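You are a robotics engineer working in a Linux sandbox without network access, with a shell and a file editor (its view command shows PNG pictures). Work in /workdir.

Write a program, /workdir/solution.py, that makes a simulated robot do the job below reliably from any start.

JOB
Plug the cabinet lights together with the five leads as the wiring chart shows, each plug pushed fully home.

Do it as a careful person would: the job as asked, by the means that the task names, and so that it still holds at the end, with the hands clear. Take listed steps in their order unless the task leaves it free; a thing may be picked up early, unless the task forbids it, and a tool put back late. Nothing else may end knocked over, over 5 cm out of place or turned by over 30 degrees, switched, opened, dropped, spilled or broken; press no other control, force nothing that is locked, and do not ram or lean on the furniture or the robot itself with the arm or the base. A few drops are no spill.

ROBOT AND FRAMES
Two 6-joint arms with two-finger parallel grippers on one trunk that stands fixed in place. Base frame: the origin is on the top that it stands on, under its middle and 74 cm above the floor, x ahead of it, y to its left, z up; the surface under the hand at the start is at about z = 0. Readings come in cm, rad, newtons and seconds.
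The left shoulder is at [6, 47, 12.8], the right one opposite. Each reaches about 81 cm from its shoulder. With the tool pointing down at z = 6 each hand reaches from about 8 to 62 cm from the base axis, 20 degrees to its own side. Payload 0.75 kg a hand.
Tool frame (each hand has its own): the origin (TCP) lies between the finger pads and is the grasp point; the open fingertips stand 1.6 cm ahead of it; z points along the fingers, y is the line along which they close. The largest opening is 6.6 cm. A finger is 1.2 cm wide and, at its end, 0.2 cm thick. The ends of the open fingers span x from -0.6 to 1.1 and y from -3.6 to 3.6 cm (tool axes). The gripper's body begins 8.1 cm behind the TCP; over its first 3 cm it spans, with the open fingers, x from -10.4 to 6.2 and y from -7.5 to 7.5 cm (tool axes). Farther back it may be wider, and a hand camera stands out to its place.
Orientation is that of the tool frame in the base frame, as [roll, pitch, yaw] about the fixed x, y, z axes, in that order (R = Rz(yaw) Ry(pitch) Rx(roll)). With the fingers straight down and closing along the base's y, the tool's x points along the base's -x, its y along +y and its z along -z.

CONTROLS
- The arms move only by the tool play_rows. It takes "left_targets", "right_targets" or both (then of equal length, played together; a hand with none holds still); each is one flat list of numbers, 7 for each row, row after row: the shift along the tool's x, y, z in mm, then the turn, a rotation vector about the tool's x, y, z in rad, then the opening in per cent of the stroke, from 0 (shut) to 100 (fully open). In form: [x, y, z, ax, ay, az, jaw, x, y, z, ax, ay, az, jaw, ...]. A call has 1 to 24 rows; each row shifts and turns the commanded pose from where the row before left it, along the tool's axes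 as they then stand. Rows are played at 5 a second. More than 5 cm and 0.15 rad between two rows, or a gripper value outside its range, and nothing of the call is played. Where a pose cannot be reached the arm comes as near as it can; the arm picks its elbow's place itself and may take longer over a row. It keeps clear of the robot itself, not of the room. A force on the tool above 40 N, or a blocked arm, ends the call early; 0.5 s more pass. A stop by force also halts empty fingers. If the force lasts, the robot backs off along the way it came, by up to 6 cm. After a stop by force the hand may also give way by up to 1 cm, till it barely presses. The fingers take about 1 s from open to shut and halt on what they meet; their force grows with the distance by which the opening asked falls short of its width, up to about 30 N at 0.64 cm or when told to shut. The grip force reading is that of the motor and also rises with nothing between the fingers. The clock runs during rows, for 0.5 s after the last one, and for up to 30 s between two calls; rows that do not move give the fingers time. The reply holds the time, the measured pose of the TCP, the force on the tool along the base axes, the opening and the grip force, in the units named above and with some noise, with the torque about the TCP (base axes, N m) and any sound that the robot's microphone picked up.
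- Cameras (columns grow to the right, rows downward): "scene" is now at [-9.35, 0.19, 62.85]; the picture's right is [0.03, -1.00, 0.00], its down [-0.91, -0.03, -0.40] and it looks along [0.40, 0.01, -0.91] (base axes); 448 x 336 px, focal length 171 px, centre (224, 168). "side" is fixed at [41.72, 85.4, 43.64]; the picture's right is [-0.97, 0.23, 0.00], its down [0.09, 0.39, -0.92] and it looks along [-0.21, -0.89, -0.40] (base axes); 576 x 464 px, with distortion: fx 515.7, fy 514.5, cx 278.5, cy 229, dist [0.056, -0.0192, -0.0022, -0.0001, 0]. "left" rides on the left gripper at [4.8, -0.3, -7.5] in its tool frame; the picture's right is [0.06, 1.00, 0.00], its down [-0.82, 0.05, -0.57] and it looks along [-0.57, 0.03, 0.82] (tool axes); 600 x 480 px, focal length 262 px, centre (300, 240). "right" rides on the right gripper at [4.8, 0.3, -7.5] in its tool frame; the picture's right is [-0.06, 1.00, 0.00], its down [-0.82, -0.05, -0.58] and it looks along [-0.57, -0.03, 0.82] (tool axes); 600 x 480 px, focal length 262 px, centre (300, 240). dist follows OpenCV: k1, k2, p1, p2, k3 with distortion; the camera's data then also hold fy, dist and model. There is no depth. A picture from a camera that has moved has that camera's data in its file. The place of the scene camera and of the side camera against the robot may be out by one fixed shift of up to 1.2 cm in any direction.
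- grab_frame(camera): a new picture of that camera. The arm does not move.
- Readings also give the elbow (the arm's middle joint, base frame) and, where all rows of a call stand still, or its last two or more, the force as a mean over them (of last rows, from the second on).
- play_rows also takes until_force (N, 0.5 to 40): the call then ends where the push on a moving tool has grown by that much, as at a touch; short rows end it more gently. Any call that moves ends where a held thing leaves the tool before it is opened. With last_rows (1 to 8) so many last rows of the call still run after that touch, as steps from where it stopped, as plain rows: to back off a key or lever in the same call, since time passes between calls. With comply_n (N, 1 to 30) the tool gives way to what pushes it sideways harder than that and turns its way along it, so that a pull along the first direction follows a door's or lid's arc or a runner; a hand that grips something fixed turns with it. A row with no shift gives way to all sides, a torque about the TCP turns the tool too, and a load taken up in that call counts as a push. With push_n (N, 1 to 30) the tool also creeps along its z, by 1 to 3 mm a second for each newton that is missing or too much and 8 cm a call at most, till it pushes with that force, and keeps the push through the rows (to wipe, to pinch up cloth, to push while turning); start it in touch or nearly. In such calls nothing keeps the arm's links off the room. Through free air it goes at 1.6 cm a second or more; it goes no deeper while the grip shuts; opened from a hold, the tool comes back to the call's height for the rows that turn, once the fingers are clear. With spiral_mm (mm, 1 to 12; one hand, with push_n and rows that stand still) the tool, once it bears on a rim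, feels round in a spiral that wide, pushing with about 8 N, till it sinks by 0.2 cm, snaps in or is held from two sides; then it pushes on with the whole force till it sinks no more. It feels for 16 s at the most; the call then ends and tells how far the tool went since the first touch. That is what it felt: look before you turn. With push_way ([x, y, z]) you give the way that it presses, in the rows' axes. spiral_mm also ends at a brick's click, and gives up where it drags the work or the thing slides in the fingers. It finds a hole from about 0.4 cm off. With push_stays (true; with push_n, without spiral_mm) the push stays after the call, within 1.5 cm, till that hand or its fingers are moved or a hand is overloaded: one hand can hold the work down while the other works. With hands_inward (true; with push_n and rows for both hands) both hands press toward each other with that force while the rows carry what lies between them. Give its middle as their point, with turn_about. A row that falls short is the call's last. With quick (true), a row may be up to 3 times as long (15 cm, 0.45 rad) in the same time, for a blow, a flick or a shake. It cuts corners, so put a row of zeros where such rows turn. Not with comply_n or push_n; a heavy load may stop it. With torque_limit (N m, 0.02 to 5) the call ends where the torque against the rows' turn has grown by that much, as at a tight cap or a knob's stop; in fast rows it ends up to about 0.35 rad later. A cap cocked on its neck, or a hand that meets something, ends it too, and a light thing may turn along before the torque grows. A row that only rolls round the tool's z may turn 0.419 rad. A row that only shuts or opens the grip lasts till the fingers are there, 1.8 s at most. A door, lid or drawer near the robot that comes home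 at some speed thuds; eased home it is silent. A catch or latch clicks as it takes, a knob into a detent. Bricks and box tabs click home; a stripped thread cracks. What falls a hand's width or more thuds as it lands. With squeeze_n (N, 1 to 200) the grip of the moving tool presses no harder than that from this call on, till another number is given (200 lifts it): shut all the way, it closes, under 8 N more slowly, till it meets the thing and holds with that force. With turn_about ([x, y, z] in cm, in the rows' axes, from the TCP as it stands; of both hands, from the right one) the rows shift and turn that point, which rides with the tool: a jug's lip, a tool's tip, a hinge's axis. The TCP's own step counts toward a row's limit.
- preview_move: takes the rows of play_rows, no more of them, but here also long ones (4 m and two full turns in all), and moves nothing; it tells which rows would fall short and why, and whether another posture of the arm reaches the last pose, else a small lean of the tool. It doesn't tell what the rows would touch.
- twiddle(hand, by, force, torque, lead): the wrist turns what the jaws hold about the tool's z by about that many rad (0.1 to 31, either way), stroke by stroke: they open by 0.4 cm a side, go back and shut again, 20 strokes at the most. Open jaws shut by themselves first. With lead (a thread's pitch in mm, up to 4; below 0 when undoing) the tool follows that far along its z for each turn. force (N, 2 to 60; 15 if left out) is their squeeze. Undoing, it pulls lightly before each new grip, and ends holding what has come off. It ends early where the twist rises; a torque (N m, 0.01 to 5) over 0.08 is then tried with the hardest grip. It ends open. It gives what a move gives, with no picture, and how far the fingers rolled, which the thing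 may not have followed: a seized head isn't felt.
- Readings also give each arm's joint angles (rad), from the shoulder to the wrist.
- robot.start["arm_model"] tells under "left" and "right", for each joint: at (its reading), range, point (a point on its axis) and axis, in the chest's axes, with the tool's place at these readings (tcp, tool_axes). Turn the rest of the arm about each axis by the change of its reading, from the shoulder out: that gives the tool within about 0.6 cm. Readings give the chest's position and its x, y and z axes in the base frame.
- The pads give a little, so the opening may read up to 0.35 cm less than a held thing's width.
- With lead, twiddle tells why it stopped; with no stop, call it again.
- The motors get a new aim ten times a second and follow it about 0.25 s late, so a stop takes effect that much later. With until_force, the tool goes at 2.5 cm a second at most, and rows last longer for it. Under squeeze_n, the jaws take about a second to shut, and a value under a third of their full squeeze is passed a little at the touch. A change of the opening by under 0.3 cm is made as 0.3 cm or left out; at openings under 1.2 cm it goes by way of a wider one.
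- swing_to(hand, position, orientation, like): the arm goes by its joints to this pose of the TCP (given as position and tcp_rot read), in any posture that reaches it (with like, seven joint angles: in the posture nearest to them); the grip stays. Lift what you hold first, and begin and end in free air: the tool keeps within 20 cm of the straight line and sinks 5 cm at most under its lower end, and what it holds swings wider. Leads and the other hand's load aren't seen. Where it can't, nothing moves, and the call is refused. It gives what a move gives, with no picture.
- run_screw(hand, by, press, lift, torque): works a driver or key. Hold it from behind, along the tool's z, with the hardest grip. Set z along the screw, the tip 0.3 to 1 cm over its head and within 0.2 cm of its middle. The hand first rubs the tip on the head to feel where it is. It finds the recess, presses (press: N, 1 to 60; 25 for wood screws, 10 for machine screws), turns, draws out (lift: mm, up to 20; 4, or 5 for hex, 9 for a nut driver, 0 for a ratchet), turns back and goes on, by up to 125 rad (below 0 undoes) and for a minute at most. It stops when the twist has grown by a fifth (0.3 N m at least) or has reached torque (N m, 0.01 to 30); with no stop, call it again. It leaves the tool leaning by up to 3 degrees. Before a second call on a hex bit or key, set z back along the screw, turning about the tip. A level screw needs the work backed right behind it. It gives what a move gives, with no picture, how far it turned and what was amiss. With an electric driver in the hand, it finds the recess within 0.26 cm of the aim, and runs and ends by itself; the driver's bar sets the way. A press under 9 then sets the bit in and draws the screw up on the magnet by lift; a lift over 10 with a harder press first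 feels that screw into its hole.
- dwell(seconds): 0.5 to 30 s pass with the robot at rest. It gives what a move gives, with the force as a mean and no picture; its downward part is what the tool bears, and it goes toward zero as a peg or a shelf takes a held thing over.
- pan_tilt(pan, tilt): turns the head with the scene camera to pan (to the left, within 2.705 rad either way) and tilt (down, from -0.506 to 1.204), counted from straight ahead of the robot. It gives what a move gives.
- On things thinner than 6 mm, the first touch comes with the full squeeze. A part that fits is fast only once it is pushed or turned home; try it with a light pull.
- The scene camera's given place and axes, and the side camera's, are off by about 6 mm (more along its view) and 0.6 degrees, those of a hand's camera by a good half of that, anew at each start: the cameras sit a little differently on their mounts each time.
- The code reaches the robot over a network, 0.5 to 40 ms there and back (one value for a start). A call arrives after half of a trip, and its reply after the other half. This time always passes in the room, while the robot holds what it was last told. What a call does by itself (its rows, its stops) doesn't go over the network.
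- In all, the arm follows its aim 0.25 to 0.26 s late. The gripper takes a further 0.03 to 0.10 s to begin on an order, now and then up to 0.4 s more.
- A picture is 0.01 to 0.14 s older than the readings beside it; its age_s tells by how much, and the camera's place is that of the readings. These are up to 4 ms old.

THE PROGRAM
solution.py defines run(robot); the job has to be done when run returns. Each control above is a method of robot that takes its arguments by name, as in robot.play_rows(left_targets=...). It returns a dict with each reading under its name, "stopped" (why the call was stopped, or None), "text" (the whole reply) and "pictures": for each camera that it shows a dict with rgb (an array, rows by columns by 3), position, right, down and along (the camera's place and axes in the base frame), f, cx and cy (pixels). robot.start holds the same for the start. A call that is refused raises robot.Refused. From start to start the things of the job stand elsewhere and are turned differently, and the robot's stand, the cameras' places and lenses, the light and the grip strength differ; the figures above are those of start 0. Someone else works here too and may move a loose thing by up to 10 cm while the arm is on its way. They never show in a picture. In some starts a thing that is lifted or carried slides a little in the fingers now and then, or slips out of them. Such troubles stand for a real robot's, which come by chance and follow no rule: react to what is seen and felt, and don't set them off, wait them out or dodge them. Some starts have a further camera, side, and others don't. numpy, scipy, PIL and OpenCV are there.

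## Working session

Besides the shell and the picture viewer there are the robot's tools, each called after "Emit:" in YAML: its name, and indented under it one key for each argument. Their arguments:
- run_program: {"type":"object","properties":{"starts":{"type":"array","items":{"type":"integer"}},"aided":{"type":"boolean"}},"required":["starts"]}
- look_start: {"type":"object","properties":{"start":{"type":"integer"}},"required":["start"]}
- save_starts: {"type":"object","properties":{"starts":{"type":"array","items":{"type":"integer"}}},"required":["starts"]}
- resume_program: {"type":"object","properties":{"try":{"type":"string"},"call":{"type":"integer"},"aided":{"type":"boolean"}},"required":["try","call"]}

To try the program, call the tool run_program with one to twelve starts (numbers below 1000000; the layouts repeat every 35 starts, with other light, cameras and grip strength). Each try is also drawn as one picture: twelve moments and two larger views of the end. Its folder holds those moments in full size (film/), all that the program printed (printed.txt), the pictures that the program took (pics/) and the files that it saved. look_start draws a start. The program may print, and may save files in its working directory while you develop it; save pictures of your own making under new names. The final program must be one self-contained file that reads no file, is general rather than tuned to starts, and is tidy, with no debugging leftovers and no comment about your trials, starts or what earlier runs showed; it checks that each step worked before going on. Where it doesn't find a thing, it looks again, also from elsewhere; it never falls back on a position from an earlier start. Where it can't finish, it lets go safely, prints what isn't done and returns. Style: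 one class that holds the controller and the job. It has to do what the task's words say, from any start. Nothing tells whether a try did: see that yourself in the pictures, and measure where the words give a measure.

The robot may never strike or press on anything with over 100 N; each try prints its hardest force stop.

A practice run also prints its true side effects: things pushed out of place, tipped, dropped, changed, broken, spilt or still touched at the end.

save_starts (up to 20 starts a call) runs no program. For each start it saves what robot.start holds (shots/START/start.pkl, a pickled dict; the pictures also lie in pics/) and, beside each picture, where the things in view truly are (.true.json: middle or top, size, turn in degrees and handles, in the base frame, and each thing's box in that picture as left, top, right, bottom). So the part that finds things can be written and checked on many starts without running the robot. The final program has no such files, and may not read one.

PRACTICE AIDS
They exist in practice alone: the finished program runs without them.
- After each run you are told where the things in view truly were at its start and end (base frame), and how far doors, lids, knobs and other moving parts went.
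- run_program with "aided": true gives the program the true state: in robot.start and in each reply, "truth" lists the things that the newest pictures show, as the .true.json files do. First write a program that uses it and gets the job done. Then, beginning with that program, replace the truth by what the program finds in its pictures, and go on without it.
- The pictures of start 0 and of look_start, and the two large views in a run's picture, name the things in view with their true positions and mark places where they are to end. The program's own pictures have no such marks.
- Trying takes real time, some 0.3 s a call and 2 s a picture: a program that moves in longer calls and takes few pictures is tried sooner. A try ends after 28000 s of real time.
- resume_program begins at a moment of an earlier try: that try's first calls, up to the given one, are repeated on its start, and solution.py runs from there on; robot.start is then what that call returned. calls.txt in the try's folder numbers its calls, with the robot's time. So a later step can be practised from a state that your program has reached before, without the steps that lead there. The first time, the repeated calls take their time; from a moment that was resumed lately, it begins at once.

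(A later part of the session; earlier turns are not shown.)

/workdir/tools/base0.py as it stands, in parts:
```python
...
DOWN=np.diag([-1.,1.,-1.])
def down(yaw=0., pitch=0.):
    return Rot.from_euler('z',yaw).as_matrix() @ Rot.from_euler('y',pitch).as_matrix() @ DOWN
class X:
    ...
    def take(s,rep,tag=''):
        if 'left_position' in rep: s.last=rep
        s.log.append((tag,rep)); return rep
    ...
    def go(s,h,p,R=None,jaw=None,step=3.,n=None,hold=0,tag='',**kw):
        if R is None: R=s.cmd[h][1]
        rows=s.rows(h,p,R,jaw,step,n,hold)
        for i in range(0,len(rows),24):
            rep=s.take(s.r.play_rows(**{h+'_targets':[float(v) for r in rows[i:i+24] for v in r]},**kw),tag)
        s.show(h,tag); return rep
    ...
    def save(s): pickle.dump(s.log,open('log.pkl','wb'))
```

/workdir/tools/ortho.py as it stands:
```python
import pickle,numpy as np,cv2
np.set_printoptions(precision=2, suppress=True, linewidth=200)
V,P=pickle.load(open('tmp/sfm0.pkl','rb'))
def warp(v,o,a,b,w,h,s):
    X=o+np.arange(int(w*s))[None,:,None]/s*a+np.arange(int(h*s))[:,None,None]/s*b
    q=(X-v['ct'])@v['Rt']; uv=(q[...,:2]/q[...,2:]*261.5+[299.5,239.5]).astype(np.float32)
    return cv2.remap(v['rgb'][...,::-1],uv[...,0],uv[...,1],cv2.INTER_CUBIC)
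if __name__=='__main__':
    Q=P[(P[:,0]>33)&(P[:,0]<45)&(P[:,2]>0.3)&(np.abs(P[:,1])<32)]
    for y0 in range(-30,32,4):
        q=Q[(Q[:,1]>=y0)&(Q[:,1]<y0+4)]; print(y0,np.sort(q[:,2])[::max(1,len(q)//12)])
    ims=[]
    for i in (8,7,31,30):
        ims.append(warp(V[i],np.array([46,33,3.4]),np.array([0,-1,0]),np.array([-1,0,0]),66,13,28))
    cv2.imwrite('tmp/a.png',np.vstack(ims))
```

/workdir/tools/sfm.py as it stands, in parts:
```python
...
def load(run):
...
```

View /workdir/tmp/a.png

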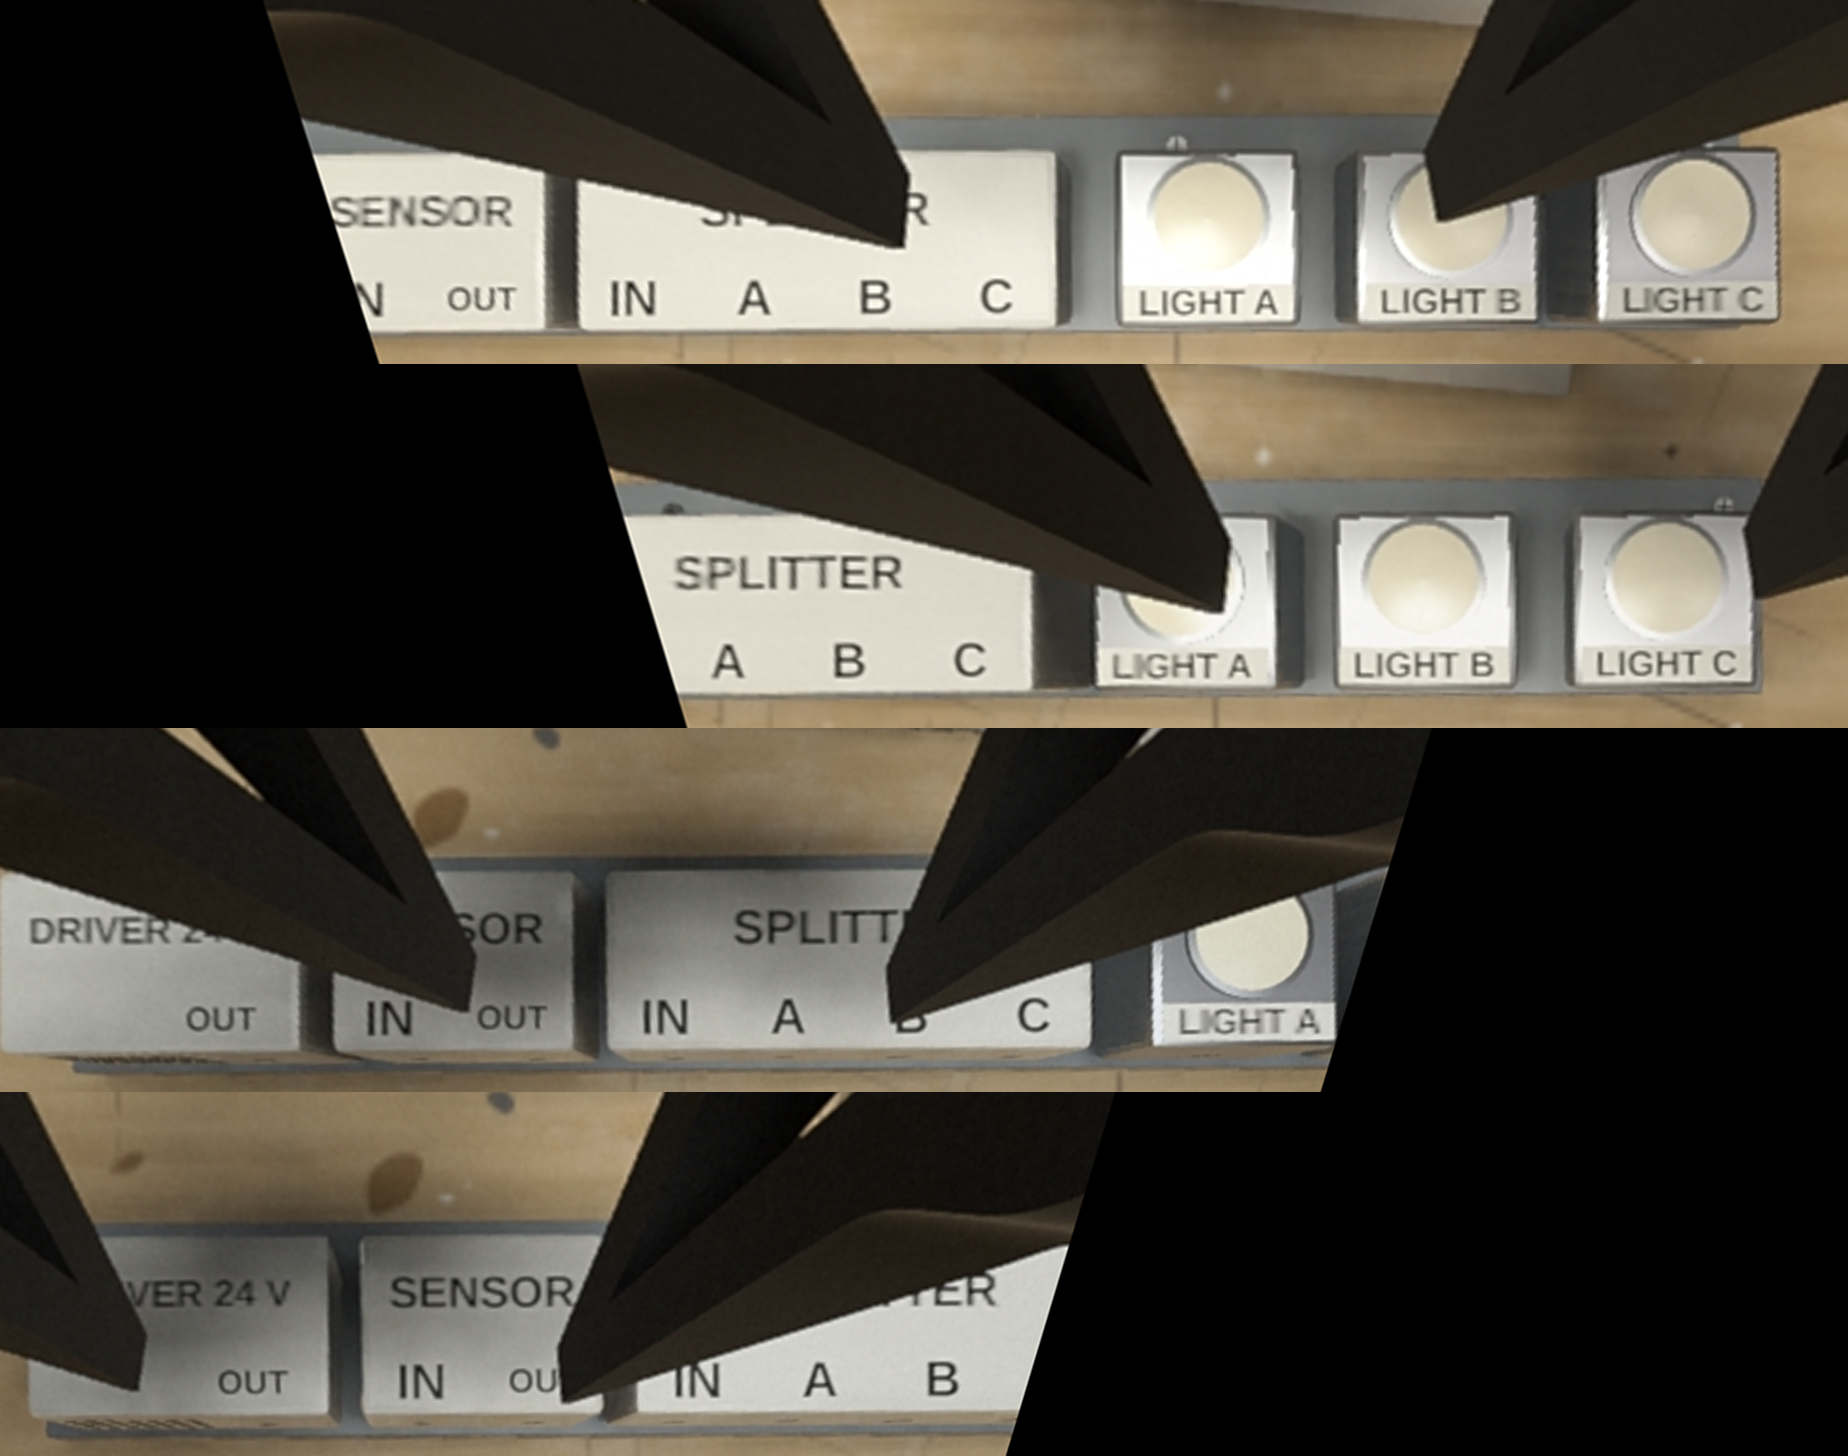

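```bash
cd /workdir; cat > tools/ortho2.py <<'E'
import sys; sys.path.insert(0,'tools')
from ortho import *
M={}
for c in('left','right'):
    g=np.percentile([v['rgb'].max(2) for v in V if v['cam']==c],85,axis=0); M[c]=cv2.erode((g>95).astype(np.uint8),np.ones((9,9)))
def comp(o,a,b,w,h,s,nrm,ids,pw=4):
    X=o+np.arange(int(w*s))[None,:,None]/s*a+np.arange(int(h*s))[:,None,None]/s*b
    A=0;W=1e-12
    for i in ids:
        v=V[i]; d=X-v['ct']; q=d@v['Rt']; uv=(q[...,:2]/q[...,2:]*261.5+[299.5,239.5]).astype(np.float32)
        r=np.linalg.norm(d,axis=2)
        wt=cv2.remap(M[v['cam']],uv[...,0],uv[...,1],cv2.INTER_NEAREST)*(q[...,2]>1)*(np.clip(-(d@nrm)/r,0,1)/r**2*400)**pw
        A=A+cv2.remap(v['rgb'][...,::-1],uv[...,0],uv[...,1],cv2.INTER_CUBIC)*wt[...,None]; W=W+wt
    return np.clip(A/W[...,None],0,255).astype(np.uint8)
ids=[i for i,v in enumerate(V) if v['n']>100 and i not in(32,23)]
top=comp(np.array([44,32,5.27]),np.array([0,-1,0]),np.array([-1,0,0]),62,10,30,np.array([0,0,1]),ids,2)
def grid(im,s,x0,y0):
    im=im.copy()
    for k in range(0,im.shape[1]//s+1):
        cv2.line(im,(k*s,0),(k*s,6 if k%5 else 14),(0,0,255),1)
        if k%5==0: cv2.putText(im,str(x0-k),(k*s+2,26),0,0.45,(0,0,255))
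    for k in range(0,im.shape[0]//s+1):
        cv2.line(im,(0,k*s),(8,k*s),(0,0,255),1); cv2.putText(im,str(y0-k),(10,k*s+4),0,0.4,(0,0,255))
    return im
ims=[grid(top,30,32,44)]
for xf in (36.4,36.8):
    ims.append(grid(comp(np.array([xf,32,7]),np.array([0,-1,0]),np.array([0,0,-1]),62,8,30,np.array([-1,0,0]),ids,2),30,32,7))
cv2.imwrite('tmp/a.png',np.vstack(ims))
E
python3 tools/ortho2.py
```

```text
(no output)
```

View /workdir/tmp/a.png

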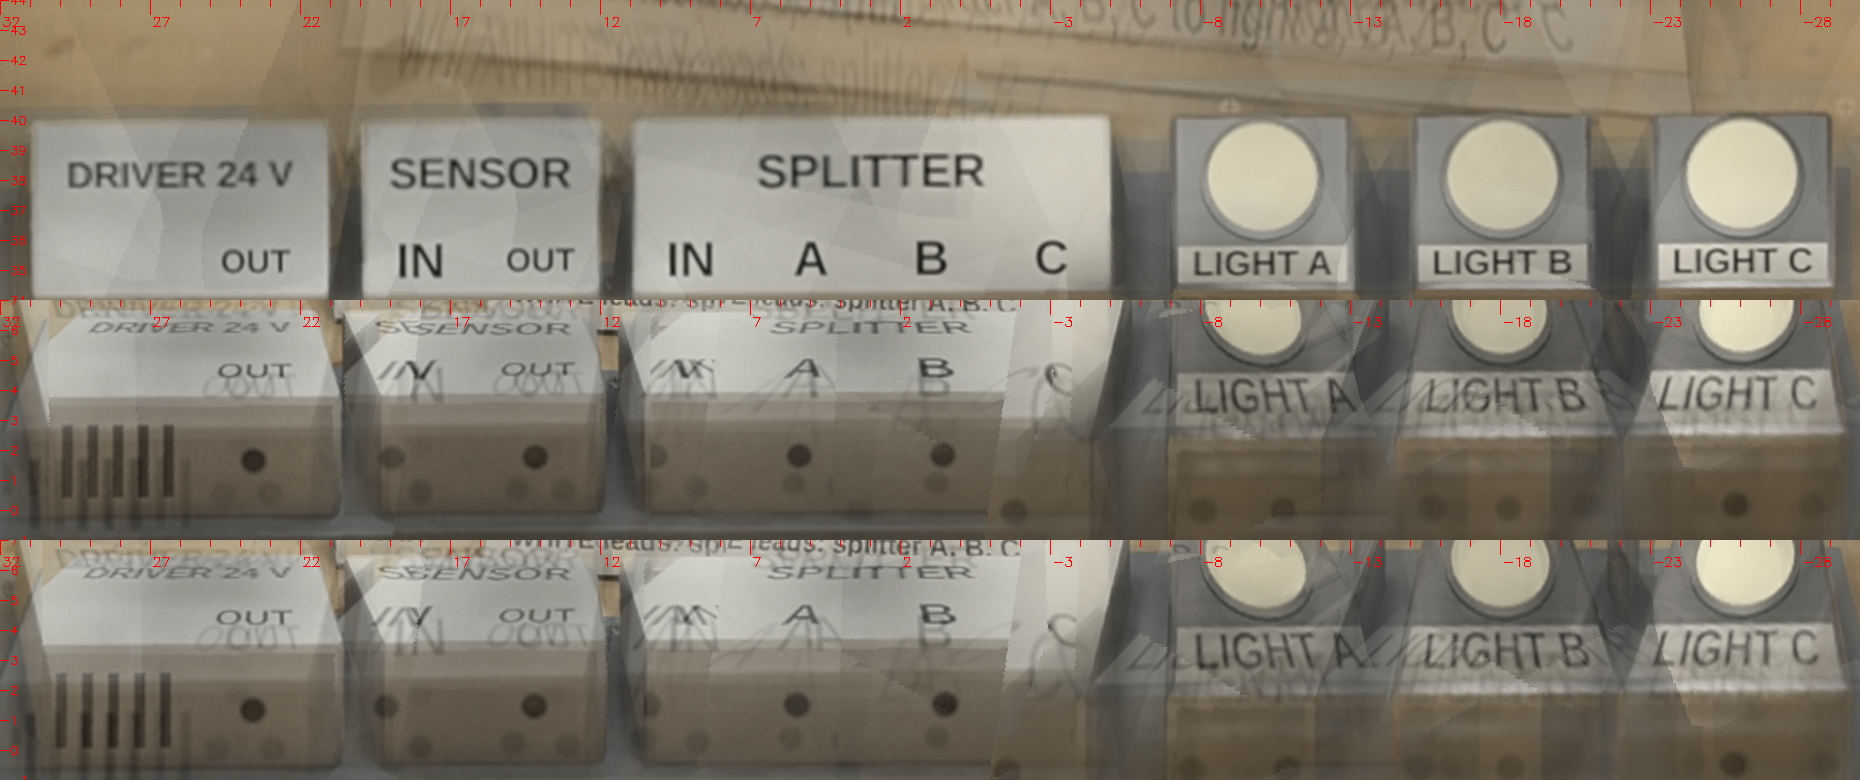

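```bash
cd /workdir; python3 - <<'E'
s=open('tools/ortho2.py').read()
s=s[:s.index('ims=[grid(top')]+'''
ims=[]
for xf in (34.1,34.25):
    ims.append(grid(comp(np.array([xf+-0.06,32,7]),np.array([0.003,-1,0]),np.array([0,0,-1]),62,8,30,np.array([-1,0,0]),ids,2),30,32,7))
ims.append(grid(comp(np.array([44,33,1.3]),np.array([0,-1,0]),np.array([-1,0,0]),62,13,30,np.array([0,0,1]),ids,2),30,33,44))
cv2.imwrite('tmp/a.png',np.vstack(ims))
'''
exec(s)
E
```

```text
(no output)
```

View /workdir/tmp/a.png

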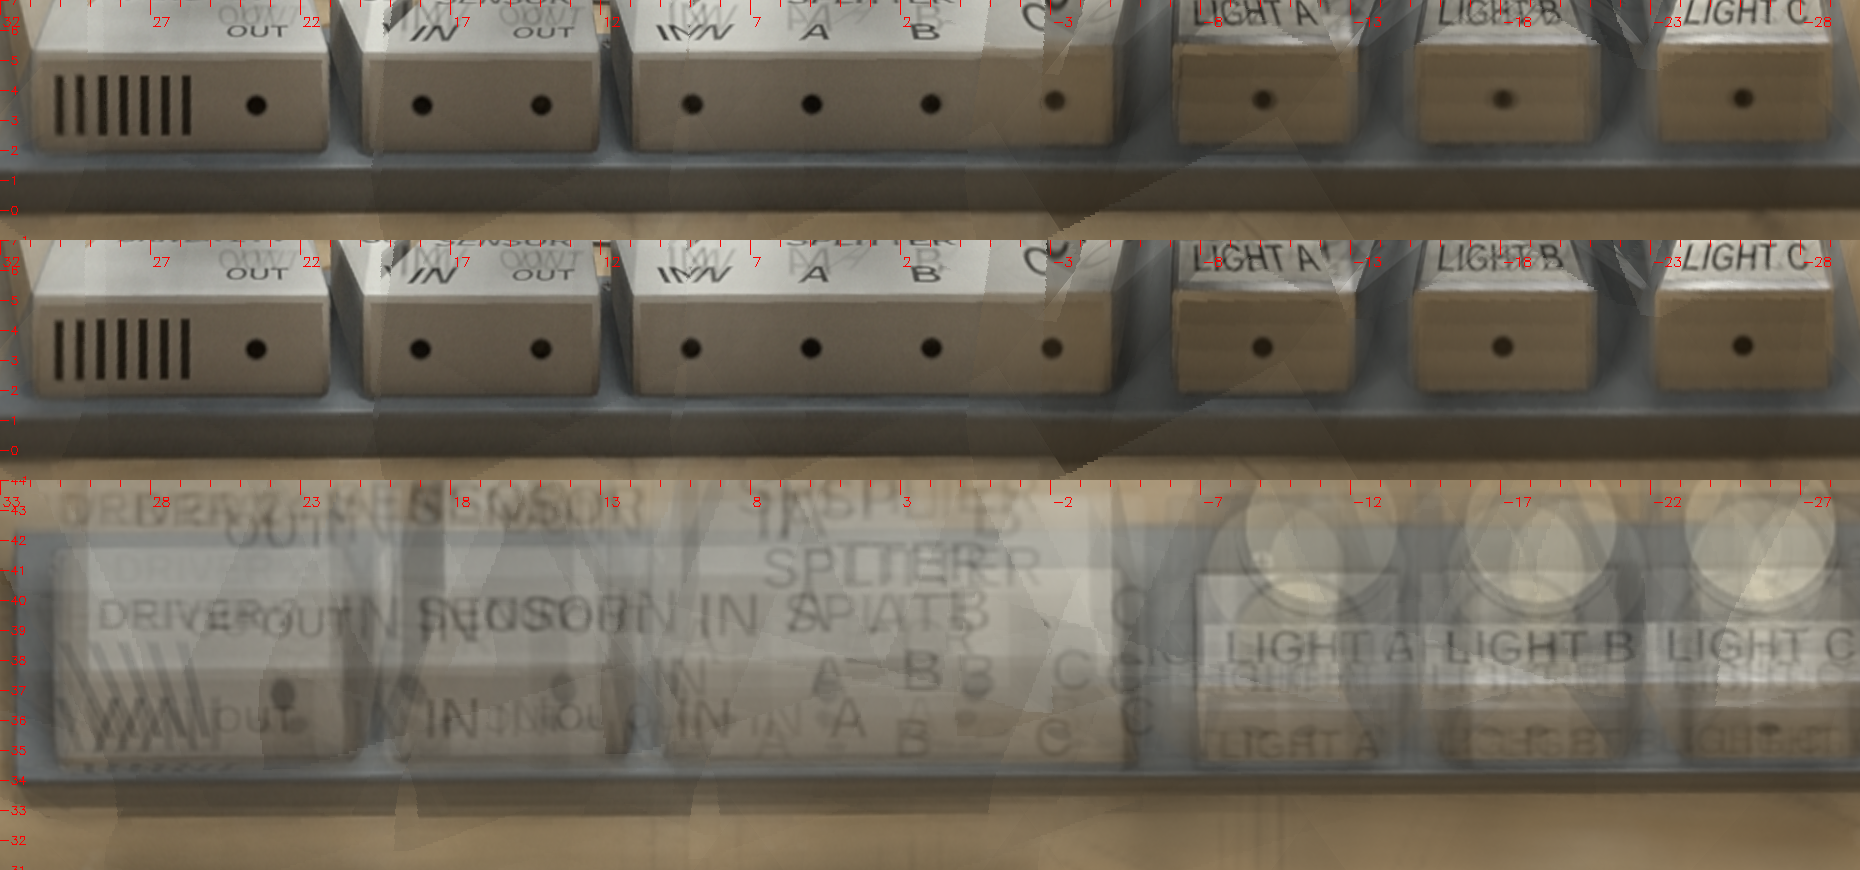

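```bash
cd /workdir; cat tools/base0.py > solution.py; cat >> solution.py <<'E'
def run(robot):
    x=X(robot)
    h='right'
    sh=x.show; x.show=lambda *a:None
    x.go('left',[20,38,24],down(0))
    p=np.array([29.,-10,5.5])
    x.go(h,p,down(0),jaw=18); sh(h,'arr')
    def rec(tag):
        x.log[-1][1]['cmd']=x.cmd[h]
    for k in range(4):
        x.go(h,p,n=5); rec('w'); sh(h,'wait')
    for ax in range(3):
        for sg,n in ((1,8),(-1,12),(1,8),(-1,4)):
            for k in range(n):
                p=p+np.eye(3)[ax]*sg*0.15
                x.go(h,p,n=1,hold=1,tag='ax%d'%ax); rec('s')
    x.save()
E
```

```text
(no output)
```

Emit:
run_program:
  starts: [0]

```text
start 0: the program ran to its end; ended at 102 s after 102 calls; force stops 0; side effects: none; picture: runs/006_start0/film.png
truly, at the start (base frame, cm): red lead middle [17.3, 19.4, 0.3]; red plug middle [12.0, 31.3, 0.6], turned -55.0 degrees; red plug middle [22.7, 7.4, 0.6], turned -80.0 degrees; yellow lead middle [15.0, -19.7, 0.3]; yellow plug middle [13.0, -6.8, 0.6], turned -70.0 degrees; yellow plug middle [17.5, -32.5, 0.6], turned -75.0 degrees; white lead middle [16.2, -7.6, 0.3]; white plug middle [18.5, 12.2, 0.6], turned -93.0 degrees; white plug middle [9.6, -26.2, 0.6], turned -118.0 degrees; white lead middle [24.1, 21.1, 0.2]; white plug middle [24.4, 41.1, 0.6], turned -88.0 degrees; white plug middle [23.8, 1.0, 0.6], turned -89.0 degrees; white lead middle [30.2, -0.2, 0.2]; white plug middle [30.6, 19.9, 0.6], turned -88.0 degrees; white plug middle [29.7, -20.3, 0.6], turned -94.0 degrees; wiring chart middle [58.2, -3.7, 13.3], turned -96.0 degrees
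truly, at the end (base frame, cm): red lead middle [17.3, 19.4, 0.3]; red plug middle [12.0, 31.3, 0.6], turned -55.0 degrees; red plug middle [22.7, 7.4, 0.6], turned -80.0 degrees; yellow lead middle [15.0, -19.7, 0.3]; yellow plug middle [13.0, -6.8, 0.6], turned -70.0 degrees; yellow plug middle [17.5, -32.5, 0.6], turned -75.0 degrees; white lead middle [16.2, -7.6, 0.3]; white plug middle [18.5, 12.2, 0.6], turned -93.0 degrees; white plug middle [9.6, -26.2, 0.6], turned -118.0 degrees; white lead middle [24.1, 21.1, 0.2]; white plug middle [24.4, 41.1, 0.6], turned -88.0 degrees; white plug middle [23.8, 1.0, 0.6], turned -89.0 degrees; white lead middle [30.2, -0.2, 0.2]; white plug middle [30.6, 19.9, 0.6], turned -88.0 degrees; white plug middle [29.7, -20.3, 0.6], turned -94.0 degrees; wiring chart middle [58.2, -3.7, 13.3], turned -96.0 degrees
arr t4.5 right p [29.31 -9.94  6.23] err [0.31 0.06 0.73] rot [ 0.49 -0.51  0.32] F [0.8, 1.4, 1.5] w 1.18 0.0 None []
wait t6.1 right p [29.3  -9.93  6.11] err [0.3  0.07 0.61] rot [ 0.49 -0.51  0.32] F [0.8, 0.5, 2.2] w 1.18 0.0 None []
wait t7.6 right p [29.28 -9.94  6.08] err [0.28 0.06 0.58] rot [ 0.49 -0.51  0.32] F [1.1, -0.6, 1.5] w 1.18 0.1 None []
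wait t9.2 right p [29.27 -9.94  6.06] err [0.27 0.06 0.56] rot [ 0.44 -0.51  0.32] F [0.5, 0.1, 0.9] w 1.18 0.1 None []
wait t10.7 right p [29.25 -9.96  6.03] err [0.25 0.04 0.53] rot [ 0.38 -0.4   0.38] F [0.7, 0.3, 1.4] w 1.18 0.0 None []
```

```bash
cd /workdir; d=$(ls -d runs/* | tail -1); cat $d/printed.txt; python3 - $d <<'E'
import pickle,sys,numpy as np
np.set_printoptions(precision=2, suppress=True, linewidth=200)
L=pickle.load(open(sys.argv[1]+'/log.pkl','rb'))
q0=None
for t,r in L:
    if t.startswith('ax'):
        q=np.array(r['right_joint angles'])[[0,1,3,4,5,6]]
        if q0 is None: q0=q
        print(t,(r['cmd'][0]-[29,-10,5.5]),np.array(r['right_position'])-[29,-10,5.5],((q-q0)*1000).round().astype(int),r['right_contact_force'])
E
```

```text
arr t4.5 right p [29.31 -9.94  6.23] err [0.31 0.06 0.73] rot [ 0.49 -0.51  0.32] F [0.8, 1.4, 1.5] w 1.18 0.0 None []
wait t6.1 right p [29.3  -9.93  6.11] err [0.3  0.07 0.61] rot [ 0.49 -0.51  0.32] F [0.8, 0.5, 2.2] w 1.18 0.0 None []
wait t7.6 right p [29.28 -9.94  6.08] err [0.28 0.06 0.58] rot [ 0.49 -0.51  0.32] F [1.1, -0.6, 1.5] w 1.18 0.1 None []
wait t9.2 right p [29.27 -9.94  6.06] err [0.27 0.06 0.56] rot [ 0.44 -0.51  0.32] F [0.5, 0.1, 0.9] w 1.18 0.1 None []
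wait t10.7 right p [29.25 -9.96  6.03] err [0.25 0.04 0.53] rot [ 0.38 -0.4   0.38] F [0.7, 0.3, 1.4] w 1.18 0.0 None []
ax0 [0.15 0.   0.  ] [0.22 0.   0.39] [0 0 0 0 0 0] [-0.4, -2.7, 1.1]
ax0 [0.3 0.  0. ] [ 0.21 -0.03  0.28] [0 4 0 0 0 0] [-2.1, -2.5, -0.1]
ax0 [0.45 0.   0.  ] [ 0.21 -0.08  0.17] [0 5 0 0 3 0] [-3.9, -4.4, -0.7]
ax0 [0.6 0.  0. ] [ 0.31 -0.09  0.16] [-2  7 -4  0  5 -1] [-4.1, -5.4, -0.4]
ax0 [0.75 0.   0.  ] [ 0.51 -0.09  0.19] [-6 10 -7  0  7 -5] [-4.5, -5.6, 0.4]
ax0 [0.9 0.  0. ] [ 0.71 -0.1   0.22] [-11  12 -12   0   8  -8] [-4.1, -5.3, -0.2]
ax0 [1.05 0.   0.  ] [ 0.82 -0.13  0.15] [-13  14 -14   0   8 -12] [-4.2, -5.3, 0.5]
ax0 [1.2 0.  0. ] [ 0.96 -0.06  0.22] [-14  17 -21   0  12 -14] [-3.8, -4.2, -0.3]
ax0 [1.05 0.   0.  ] [ 0.97 -0.05  0.23] [-14  17 -21   0  12 -14] [-3.1, -4.5, 0.0]
ax0 [0.9 0.  0. ] [ 0.99 -0.01  0.23] [-14  17 -21   0  10 -14] [-1.3, -0.2, 0.9]
ax0 [0.75 0.   0.  ] [1.01 0.01 0.19] [-14  17 -21   0   8 -14] [2.5, 1.5, 0.8]
ax0 [0.6 0.  0. ] [0.96 0.03 0.18] [-13  17 -21   0   8 -12] [1.1, 1.0, 1.4]
ax0 [0.45 0.   0.  ] [0.76 0.1  0.11] [ -9  17 -18   0   7  -7] [3.1, 2.7, 0.6]
ax0 [0.3 0.  0. ] [0.62 0.08 0.02] [ -6  17 -14   0   3  -5] [2.9, 2.6, 0.5]
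ax0 [0.15 0.   0.  ] [ 0.46  0.04 -0.12] [-4 17 -9  0  1 -3] [3.0, 4.5, -0.6]
ax0 [0. 0. 0.] [ 0.28  0.09 -0.18] [ 1 17 -7  0  1  0] [2.9, 4.9, -1.4]
ax0 [-0.15  0.    0.  ] [ 0.14  0.03 -0.3 ] [ 3 17 -4  0  0  4] [3.0, 4.5, -1.0]
ax0 [-0.3  0.   0. ] [-0.03  0.03 -0.39] [ 7 17  2  0 -2  6] [3.6, 5.1, 0.0]
ax0 [-0.45  0.    0.  ] [-0.2   0.   -0.46] [ 8 16  7  0 -5  9] [3.6, 6.3, -1.8]
ax0 [-0.6  0.   0. ] [-0.35  0.02 -0.39] [12 12 10  0 -5 13] [4.8, 6.2, -1.2]
ax0 [-0.45  0.    0.  ] [-0.35  0.02 -0.38] [12 12 10  0 -5 13] [4.0, 5.5, -0.4]
ax0 [-0.3  0.   0. ] [-0.35  0.01 -0.37] [12 12 10  0 -5 13] [1.7, 3.4, -1.2]
ax0 [-0.15  0.    0.  ] [-0.34 -0.05 -0.34] [10 10 10  0 -4 11] [0.0, 0.8, -1.7]
ax0 [0. 0. 0.] [-0.28 -0.1  -0.33] [ 8 10 10  0 -2  9] [-2.8, -2.5, -1.2]
ax0 [0.15 0.   0.  ] [-0.13 -0.08 -0.19] [ 7 10  5  0  1  7] [-2.6, -2.9, -0.9]
ax0 [0.3 0.  0. ] [ 0.04 -0.12 -0.18] [ 3 10  3  0  1  4] [-3.6, -3.9, -0.9]
ax0 [0.45 0.   0.  ] [ 0.2  -0.06 -0.01] [ 0 10 -2  0  3  2] [-3.2, -4.2, -1.1]
ax0 [0.6 0.  0. ] [ 0.29 -0.09  0.04] [-2 10 -4  0  5 -1] [-2.9, -3.3, -0.6]
ax0 [0.45 0.   0.  ] [ 0.31 -0.07  0.05] [-2 10 -4  0  5 -1] [-1.2, -0.4, 0.1]
ax0 [0.3 0.  0. ] [ 0.33 -0.05  0.05] [-2 10 -4  0  3 -1] [0.8, -0.6, 0.0]
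ax0 [0.15 0.   0.  ] [ 0.32 -0.03  0.06] [-2 10 -4  0  1  0] [0.3, 1.6, -0.4]
ax0 [0. 0. 0.] [0.25 0.05 0.04] [ 1 10 -4  0  1  0] [2.4, 2.8, 0.0]
ax1 [0.   0.15 0.  ] [0.2  0.07 0.03] [ 1 10 -4  0  1  2] [0.5, 0.1, 0.5]
ax1 [0.  0.3 0. ] [0.14 0.07 0.05] [ 3 10 -4  0  3  4] [-1.4, -3.6, -0.7]
ax1 [0.   0.45 0.  ] [0.09 0.13 0.07] [ 5 12 -5  0  5  6] [-3.0, -5.7, -0.8]
ax1 [0.  0.6 0. ] [0.12 0.3  0.14] [  7  14 -12   0   7   7] [-2.9, -5.1, 0.7]
ax1 [0.   0.75 0.  ] [0.13 0.48 0.16] [  7  19 -21   0  10   7] [-3.8, -5.0, 0.4]
ax1 [0.  0.9 0. ] [0.1  0.64 0.21] [ 10  21 -26   0  14  11] [-3.6, -5.4, 0.3]
ax1 [0.   1.05 0.  ] [0.18 0.74 0.18] [ 10  26 -33   0  15  11] [-2.8, -6.1, -0.7]
ax1 [0.  1.2 0. ] [0.11 0.9  0.1 ] [ 14  31 -39   0  17  14] [-3.2, -5.9, 0.0]
ax1 [0.   1.05 0.  ] [0.13 0.94 0.1 ] [ 14  31 -39   0  15  14] [-0.8, -0.5, 1.9]
ax1 [0.  0.9 0. ] [0.13 0.95 0.09] [ 14  31 -39   0  15  14] [1.5, 0.0, 0.8]
ax1 [0.   0.75 0.  ] [0.11 0.95 0.03] [ 14  31 -37   0  12  14] [2.6, 3.1, 0.6]
ax1 [0.  0.6 0. ] [ 0.01  0.76 -0.18] [ 14  31 -28   0  10  14] [2.1, 3.8, -0.1]
ax1 [0.   0.45 0.  ] [ 0.    0.74 -0.2 ] [ 14  30 -26   0   8  14] [2.0, 5.3, -0.3]
ax1 [0.  0.3 0. ] [-0.07  0.48 -0.42] [ 12  30 -18   0   5  13] [3.1, 5.5, -0.1]
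ax1 [0.   0.15 0.  ] [-0.09  0.34 -0.39] [ 10  24 -11   0   3  11] [2.9, 6.3, -0.6]
ax1 [0. 0. 0.] [-0.11  0.17 -0.44] [10 21 -4  0  0 11] [3.2, 6.2, -0.6]
ax1 [ 0.   -0.15  0.  ] [-0.05  0.05 -0.39] [ 7 17  2  0 -2  7] [3.6, 5.7, -1.0]
ax1 [ 0.  -0.3  0. ] [-0.09 -0.11 -0.43] [ 5 14  9  0 -5  6] [2.3, 6.6, -1.5]
ax1 [ 0.   -0.45  0.  ] [-0.02 -0.22 -0.36] [ 3 10 10  0 -5  4] [3.6, 6.1, -1.2]
ax1 [ 0.  -0.6  0. ] [-0.06 -0.35 -0.4 ] [ 1  9 17  0 -7  2] [3.5, 6.0, -1.4]
ax1 [ 0.   -0.45  0.  ] [-0.06 -0.36 -0.4 ] [ 1  9 17  0 -7  2] [1.3, 3.1, -1.7]
ax1 [ 0.  -0.3  0. ] [-0.06 -0.36 -0.39] [ 1  7 17  0 -7  2] [1.7, 1.0, -2.3]
ax1 [ 0.   -0.15  0.  ] [-0.08 -0.39 -0.37] [ 1  7 17  0 -5  2] [-1.8, -2.3, -2.1]
ax1 [0. 0. 0.] [-0.04 -0.36 -0.31] [ 1  7 16  0 -4  2] [-1.5, -2.8, -1.1]
ax1 [0.   0.15 0.  ] [ 0.08 -0.16 -0.06] [1 7 5 0 0 2] [-1.2, -5.0, -0.7]
ax1 [0.  0.3 0. ] [ 0.11 -0.01  0.1 ] [3 7 0 0 3 4] [-2.3, -4.9, -1.2]
ax1 [0.   0.45 0.  ] [0.13 0.15 0.1 ] [ 5 10 -7  0  5  4] [-2.9, -5.2, 0.3]
ax1 [0.  0.6 0. ] [0.13 0.32 0.12] [  7  16 -14   0   8   7] [-2.5, -4.9, -0.5]
ax1 [0.   0.45 0.  ] [0.12 0.34 0.13] [  7  16 -14   0   8   7] [-2.1, -2.9, 1.1]
ax1 [0.  0.3 0. ] [0.12 0.39 0.14] [  7  16 -14   0   5   7] [1.1, 2.7, 0.6]
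ax1 [0.   0.15 0.  ] [0.09 0.3  0.03] [  7  16 -11   0   3   7] [3.1, 3.4, 1.1]
ax1 [0. 0. 0.] [ 0.07  0.26 -0.02] [ 7 16 -9  0  1  7] [2.3, 4.2, 0.1]
ax2 [0.   0.   0.15] [ 0.04  0.22 -0.03] [ 7 16 -7  0  1  7] [2.4, 4.4, -1.0]
ax2 [0.  0.  0.3] [-0.02  0.14 -0.05] [ 7 14 -7  0  7  7] [3.1, 4.6, -0.4]
ax2 [0.   0.   0.45] [-0.1   0.01 -0.03] [ 7 14 -5  0 14  7] [1.3, 3.9, -1.8]
ax2 [0.  0.  0.6] [-0.1  -0.01  0.05] [ 7 12 -5  0 15  7] [1.2, 4.5, -1.6]
ax2 [0.   0.   0.75] [-0.13 -0.06  0.08] [ 7 12 -5  0 19  7] [0.4, 2.2, -2.2]
ax2 [0.  0.  0.9] [-0.17 -0.13  0.2 ] [ 7  9 -7  0 24  7] [0.5, 2.1, -1.9]
ax2 [0.   0.   1.05] [-0.19 -0.21  0.23] [ 7  9 -7  0 28  7] [-0.9, -0.2, -2.9]
ax2 [0.  0.  1.2] [-0.22 -0.21  0.38] [ 7  5 -9  0 33  7] [-0.2, -0.5, -2.4]
ax2 [0.   0.   1.05] [-0.19 -0.17  0.41] [ 7  5 -9  0 31  7] [0.5, 0.4, -2.7]
ax2 [0.  0.  0.9] [-0.09 -0.07  0.45] [ 7  5 -9  0 26  7] [0.6, 1.2, -1.4]
ax2 [0.   0.   0.75] [-0.05 -0.02  0.46] [ 7  5 -9  0 22  7] [0.8, 1.3, -0.6]
ax2 [0.  0.  0.6] [-0.01  0.09  0.45] [ 7  5 -9  0 17  7] [1.7, 2.7, -0.4]
ax2 [0.   0.   0.45] [0.01 0.11 0.45] [ 7  5 -9  0 15  7] [1.0, 2.2, 1.0]
ax2 [0.  0.  0.3] [0.06 0.15 0.44] [ 7  5 -9  0 12  7] [0.3, 2.1, 0.4]
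ax2 [0.   0.   0.15] [0.06 0.21 0.45] [ 7  5 -9  0  7  7] [1.2, 2.2, 1.3]
ax2 [0. 0. 0.] [0.1  0.23 0.35] [ 5  5 -5  0  0  7] [1.7, 1.5, 1.1]
ax2 [ 0.    0.   -0.15] [0.12 0.25 0.33] [ 5  5 -4  0 -2  7] [0.5, 2.3, 2.0]
ax2 [ 0.   0.  -0.3] [0.12 0.25 0.23] [ 5  5  0  0 -9  7] [0.6, 1.7, 2.2]
ax2 [ 0.    0.   -0.45] [0.14 0.27 0.13] [  5   7   0   0 -11   7] [-0.2, 0.0, 2.0]
ax2 [ 0.   0.  -0.6] [ 0.14  0.32 -0.01] [  5   9   0   0 -14   7] [0.4, 0.7, 1.0]
ax2 [ 0.    0.   -0.45] [ 0.14  0.25 -0.06] [  5   9   2   0 -14   7] [-0.3, 2.4, 0.4]
ax2 [ 0.   0.  -0.3] [ 0.06  0.18 -0.06] [  5   9   2   0 -11   7] [0.2, 0.5, 0.1]
ax2 [ 0.    0.   -0.15] [ 0.02  0.13 -0.06] [ 5 10  3  0 -7  6] [0.2, -1.2, -0.1]
ax2 [0. 0. 0.] [ 0.01  0.03 -0.07] [ 5  9  3  0 -4  6] [-0.2, 0.2, -0.4]
ax2 [0.   0.   0.15] [-0.04 -0.02 -0.06] [5 9 3 0 1 6] [-2.0, -0.4, -0.1]
ax2 [0.  0.  0.3] [-0.08 -0.09 -0.06] [5 9 2 0 5 6] [-0.3, 1.7, -0.8]
ax2 [0.   0.   0.45] [-0.1  -0.17 -0.03] [ 5  9  2  0 10  6] [-0.6, -1.2, -2.2]
ax2 [0.  0.  0.6] [-0.16 -0.25 -0.02] [ 5  9  2  0 15  6] [-0.8, -0.5, -3.2]
ax2 [0.   0.   0.45] [-0.13 -0.22  0.  ] [ 5  9  2  0 15  6] [-0.8, -0.5, -1.4]
ax2 [0.  0.  0.3] [-0.07 -0.1   0.04] [ 5  9  0  0 10  6] [-0.3, 0.0, -1.7]
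ax2 [0.   0.   0.15] [-0.03 -0.05  0.05] [5 9 0 0 7 6] [0.8, 0.3, -0.6]
ax2 [0. 0. 0.] [0.03 0.01 0.04] [5 9 0 0 0 6] [0.1, 0.7, 0.2]
```

```bash
cd /workdir; cat > tools/base1.py <<'E'
CAL={'right':[-0.91,0.16,1.59,3.83,1.67,-2.06,-0.4,0.,0.8,-0.29,0.28,-0.04,-0.26,-2.6,-0.82],'left':[0.32,-0.15,1.6,-1.38,3.5,0.41,0.26,0.16,0.33,0.11,0.1,-0.02,0.31,-2.74,0.67]}
J=[0,1,3,4,5,6]
class Y(X):
    def fk(s,h,q):
        m=s.model[h]; R=np.eye(3); t=np.zeros(3); ax=[];pt=[]
        for k,j in enumerate(J):
            a=np.array(m['axis'][j]);a/=np.linalg.norm(a); p=np.array(m['point'][j])
            ax.append(R@a); pt.append(R@p+t+[0,0,12.8])
            Rj=Rot.from_rotvec(a*(q[k]-m['at'][j])).as_matrix()
            t=R@(p-Rj@p)+t; R=R@Rj
        U,_,Vt=np.linalg.svd(np.array(m['tool_axes']).T)
        return R@m['tcp']+t+[0,0,12.8], R@U@Vt, np.array(ax), np.array(pt)
    def q(s,h): return np.array(s.last[h+'_joint angles'])[J]
    def off(s,h,q):
        x=np.array(CAL[h]); p,R,ax,pt=s.fk(h,q); dq=np.radians(x[:6])
        for k,j in enumerate((1,2,4)): dq[j]+=np.radians(x[12+k])*np.cross(pt[4]+(p-pt[4])*.4-pt[j],[0,0,-1])@ax[j]/40
        return dq
    def true(s,h):
        q=s.q(h); return s.fk(h,q+s.off(h,q))[:2]
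    def ik(s,h,p,R,q):
        q=q.copy()
        for i in range(60):
            p0,R0,ax,pt=s.fk(h,q); Jm=np.r_[np.cross(ax,p0-pt).T,ax.T*20]
            e=np.r_[p-p0,Rot.from_matrix(R@R0.T).as_rotvec()*20]
            d=np.linalg.solve(Jm.T@Jm+1e-2*np.eye(6),Jm.T@e); q+=d*min(1,0.3/(np.abs(d).max()+1e-9))
            if np.abs(e).max()<1e-4: break
        return q
    def toread(s,h,p,R):
        q=s.ik(h,np.array(p,float),R,s.q(h)); q0=q-s.off(h,q); q0=q-s.off(h,q0); return q0
    def tgo(s,h,p,R,**kw):
        p0,R0=s.fk(h,s.toread(h,p,R))[:2]; return s.go(h,p0,R0,**kw)
    def fine(s,h,p,R,n=3,**kw):
        qd=s.toread(h,p,R); D=np.array([4,8,8,8,3,3])*1e-3
        for i in range(n):
            e=qd-s.q(h); qc=s.ik(h,*s.cmd[h],s.q(h)); sl=qc-s.q(h)
            new=np.where(np.abs(e)<0.001,qc,np.where(sl*np.sign(e)>D*.8,qc+e,qd+np.sign(e)*D))
            s.go(h,*s.fk(h,new)[:2],hold=1,tag='fine',**kw)
    def show(s,h,tag=''):
        p,R=s.true(h); qc=s.ik(h,*s.cmd[h],s.q(h))
        print(tag,'t%.1f'%s.last['time'],h[0],p,'rot',np.degrees(Rot.from_matrix(R@DOWN.T).as_rotvec()).round(1),'slack',((qc-s.q(h))*1000).round().astype(int),'F',s.last.get(h+'_mean force',s.last[h+'_contact_force']),s.last[h+'_wrist_torque'],'w',s.last[h+'_width'],s.last[h+'_grasp_force'],s.last['stopped'] or '',s.last.get('sound',''))
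    def plug(s,rep,near):
        t=[a for a in rep['truth'] if 'plug' in a['name']]
        if not t: return
        a=min(t,key=lambda a:np.linalg.norm(np.array(a['centre'])-near)); print('    plug',a['centre'],a['yaw'],a['tilt'],a['foot_top_z'])
E
cat tools/base0.py tools/base1.py > solution.py; cat >> solution.py <<'E'
def run(robot):
    x=Y(robot); x.model=robot.start['arm_model']
    h='right'
    def pic(cam=h):
        rep=robot.grab_frame(camera=cam); x.take(rep,'pic'); x.plug(rep,x.true(h)[0])
    x.go('left',[20,38,24],down(0))
    R=down(np.radians(-94))
    x.tgo(h,[29.7,-20.3,6],R,jaw=45); 
    x.tgo(h,[29.7,-20.3,3],R); x.fine(h,[29.7,-20.3,3],R,2); pic()
    x.fine(h,[29.7,-20.3,1.8],R); pic()
    x.go(h,x.cmd[h][0],jaw=0,hold=4); pic()
    x.tgo(h,[29.7,-20.3,7],R); pic()
    x.tgo(h,[28,-10,7],down(0)); pic()
    x.tgo(h,[29.5,-10.1,4.6],down(0)); x.fine(h,[30.5,-10.1,4.6],down(0)); pic(); pic('side')
    x.save()
E
```

```text
(no output)
```

Emit:
run_program:
  starts: [0]
  aided: true

```text
start 0: the program ran to its end; ended at 21 s after 22 calls; force stops 0; side effects: ul c lead q is still touched; picture: runs/007_start0/film.png
truly, at the start (base frame, cm): red lead middle [17.3, 19.4, 0.3]; red plug middle [12.0, 31.3, 0.6], turned -55.0 degrees; red plug middle [22.7, 7.4, 0.6], turned -80.0 degrees; yellow lead middle [15.0, -19.7, 0.3]; yellow plug middle [13.0, -6.8, 0.6], turned -70.0 degrees; yellow plug middle [17.5, -32.5, 0.6], turned -75.0 degrees; white lead middle [16.2, -7.6, 0.3]; white plug middle [18.5, 12.2, 0.6], turned -93.0 degrees; white plug middle [9.6, -26.2, 0.6], turned -118.0 degrees; white lead middle [24.1, 21.1, 0.2]; white plug middle [24.4, 41.1, 0.6], turned -88.0 degrees; white plug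 middle [23.8, 1.0, 0.6], turned -89.0 degrees; white lead middle [30.2, -0.2, 0.2]; white plug middle [30.6, 19.9, 0.6], turned -88.0 degrees; white plug middle [29.7, -20.3, 0.6], turned -94.0 degrees; wiring chart middle [58.2, -3.7, 13.3], turned -96.0 degrees
truly, at the end (base frame, cm): red lead middle [17.3, 19.4, 0.3]; red plug middle [12.0, 31.3, 0.6], turned -55.0 degrees; red plug middle [22.7, 7.4, 0.6], turned -80.0 degrees; yellow lead middle [15.0, -19.7, 0.3]; yellow plug middle [13.0, -6.8, 0.6], turned -70.0 degrees; yellow plug middle [17.5, -32.5, 0.6], turned -75.0 degrees; white lead middle [16.2, -7.6, 0.3]; white plug middle [18.5, 12.2, 0.6], turned -93.0 degrees; white plug middle [9.6, -26.2, 0.6], turned -118.0 degrees; white lead middle [24.1, 21.1, 0.2]; white plug middle [24.4, 41.1, 0.6], turned -88.0 degrees; white plug middle [23.8, 1.0, 0.6], turned -54.0 degrees; white lead middle [27.3, 2.0, 0.9]; white plug middle [31.1, 20.5, 0.6], turned -15.0 degrees; white plug middle [31.3, -10.3, 3.3], turned -142.0 degrees; wiring chart middle [58.2, -3.7, 13.3], turned -96.0 degrees
 t2.6 l [19.4  38.85 24.31] rot [2.1 1.7 0.3] slack [ 12   1   1 -10   6  11] F [0.9, -2.4, 2.1] [0.02, -0.06, 0.09] w 6.61 0.0  
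 t5.5 r [ 29.66 -20.02   5.85] rot [  0.1   0.1 -93.3] slack [-5 -7  4 -1  5  8] F [3.6, 5.4, -1.6] [0.02, 0.03, 0.03] w 3.0 0.0  
 t6.3 r [ 29.86 -19.92   3.63] rot [  1.3   0.1 -93.8] slack [-3 13  6  0  1  0] F [0.2, 1.1, 2.0] [-0.06, -0.03, -0.05] w 3.0 0.0  
fine t7.2 r [ 29.63 -20.37   2.94] rot [  0.2   0.1 -94. ] slack [-3 16  1 -1  7  1] F [1.0, 0.1, 2.2] [-0.03, 0.02, 0.02] w 3.0 0.1  
fine t8.2 r [ 29.7  -20.52   2.83] rot [ -0.6  -0.3 -93.8] slack [-2 12 -9 -2  3  4] F [-2.7, -3.2, 0.6] [-0.01, 0.07, -0.04] w 3.0 0.1  
    plug [29.7, -20.3, 0.6] -94.0 90 [0.0, 1.2]
fine t9.2 r [ 29.62 -20.18   1.83] rot [  0.2   0.6 -94.6] slack [ 6 14  6 -4  1  2] F [1.3, 0.6, 1.8] [-0.08, 0.02, 0.01] w 3.0 0.1  
fine t10.1 r [ 29.66 -20.41   1.76] rot [ -0.2  -0.1 -93.8] slack [  6  14 -10  -6   1   0] F [-3.1, -3.8, 0.7] [0.07, -0.04, -0.07] w 3.0 0.1  
fine t11.1 r [ 29.7  -20.09   1.76] rot [  0.1   0.5 -94.2] slack [ 6 10 -5 -2 -1  6] F [-3.2, -3.5, -0.6] [0.02, -0.04, 0.07] w 3.0 0.1  
    plug [29.7, -20.3, 0.6] 110.0 90 [0.0, 1.2]
 t13.0 r [ 29.72 -19.96   1.76] rot [  0.4   0.6 -94.3] slack [ 4 10 -5 -2  4  3] F [-1.1, -2.34, 0.66] [-0.02, 0.02, 0.02] w 1.09 29.8  
    plug [30.4, -20.2, 0.6] -176.0 90 [0.0, 1.2]
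 t14.0 r [ 29.29 -20.54   6.35] rot [ -1.   -0.  -93.8] slack [ -3  -7 -15  -1   7   1] F [-0.9, -0.7, -2.8] [0.06, 0.0, -0.03] w 1.09 30.0  
    plug [30.0, -21.0, 5.2] 69.0 91 [4.6, 5.9]
 t17.0 r [ 28.1  -10.34   7.22] rot [-0.1 -0.1 -0.9] slack [  5  10  -7   2  -3 -11] F [-3.1, -5.9, -0.1] [-0.01, -0.04, -0.06] w 1.09 30.1  
    plug [28.9, -10.7, 6.0] -166.0 91 [5.4, 6.6]
 t17.8 r [ 29.4  -10.04   5.11] rot [ 0.5 -0.5 -0.1] slack [-3 15 -6  2  3 -6] F [-2.2, -2.0, 0.9] [-0.04, -0.01, -0.05] w 1.09 30.0  
fine t18.8 r [ 30.41 -10.18   4.35] rot [-0.2  0.3 -0.1] slack [ -3  11 -11   5   3  -5] F [-3.8, -5.0, 0.4] [0.04, -0.04, -0.07] w 1.09 30.0  
fine t19.8 r [ 30.61 -10.16   4.51] rot [-0.4 -0.1  0.2] slack [ -3 -12  -7  -2  -1  -4] F [0.6, 0.1, -2.7] [0.05, 0.01, -0.06] w 1.09 30.4  
fine t20.8 r [ 30.48 -10.     4.6 ] rot [ 0.2  0.2 -0.2] slack [ -3 -14  11   3  -4   1] F [3.6, 5.2, -1.2] [-0.01, -0.06, 0.12] w 1.09 29.8  
    plug [31.3, -10.3, 3.3] -142.0 91 [2.7, 4.0]
    plug [31.3, -10.3, 3.3] -142.0 91 [2.7, 4.0]
```

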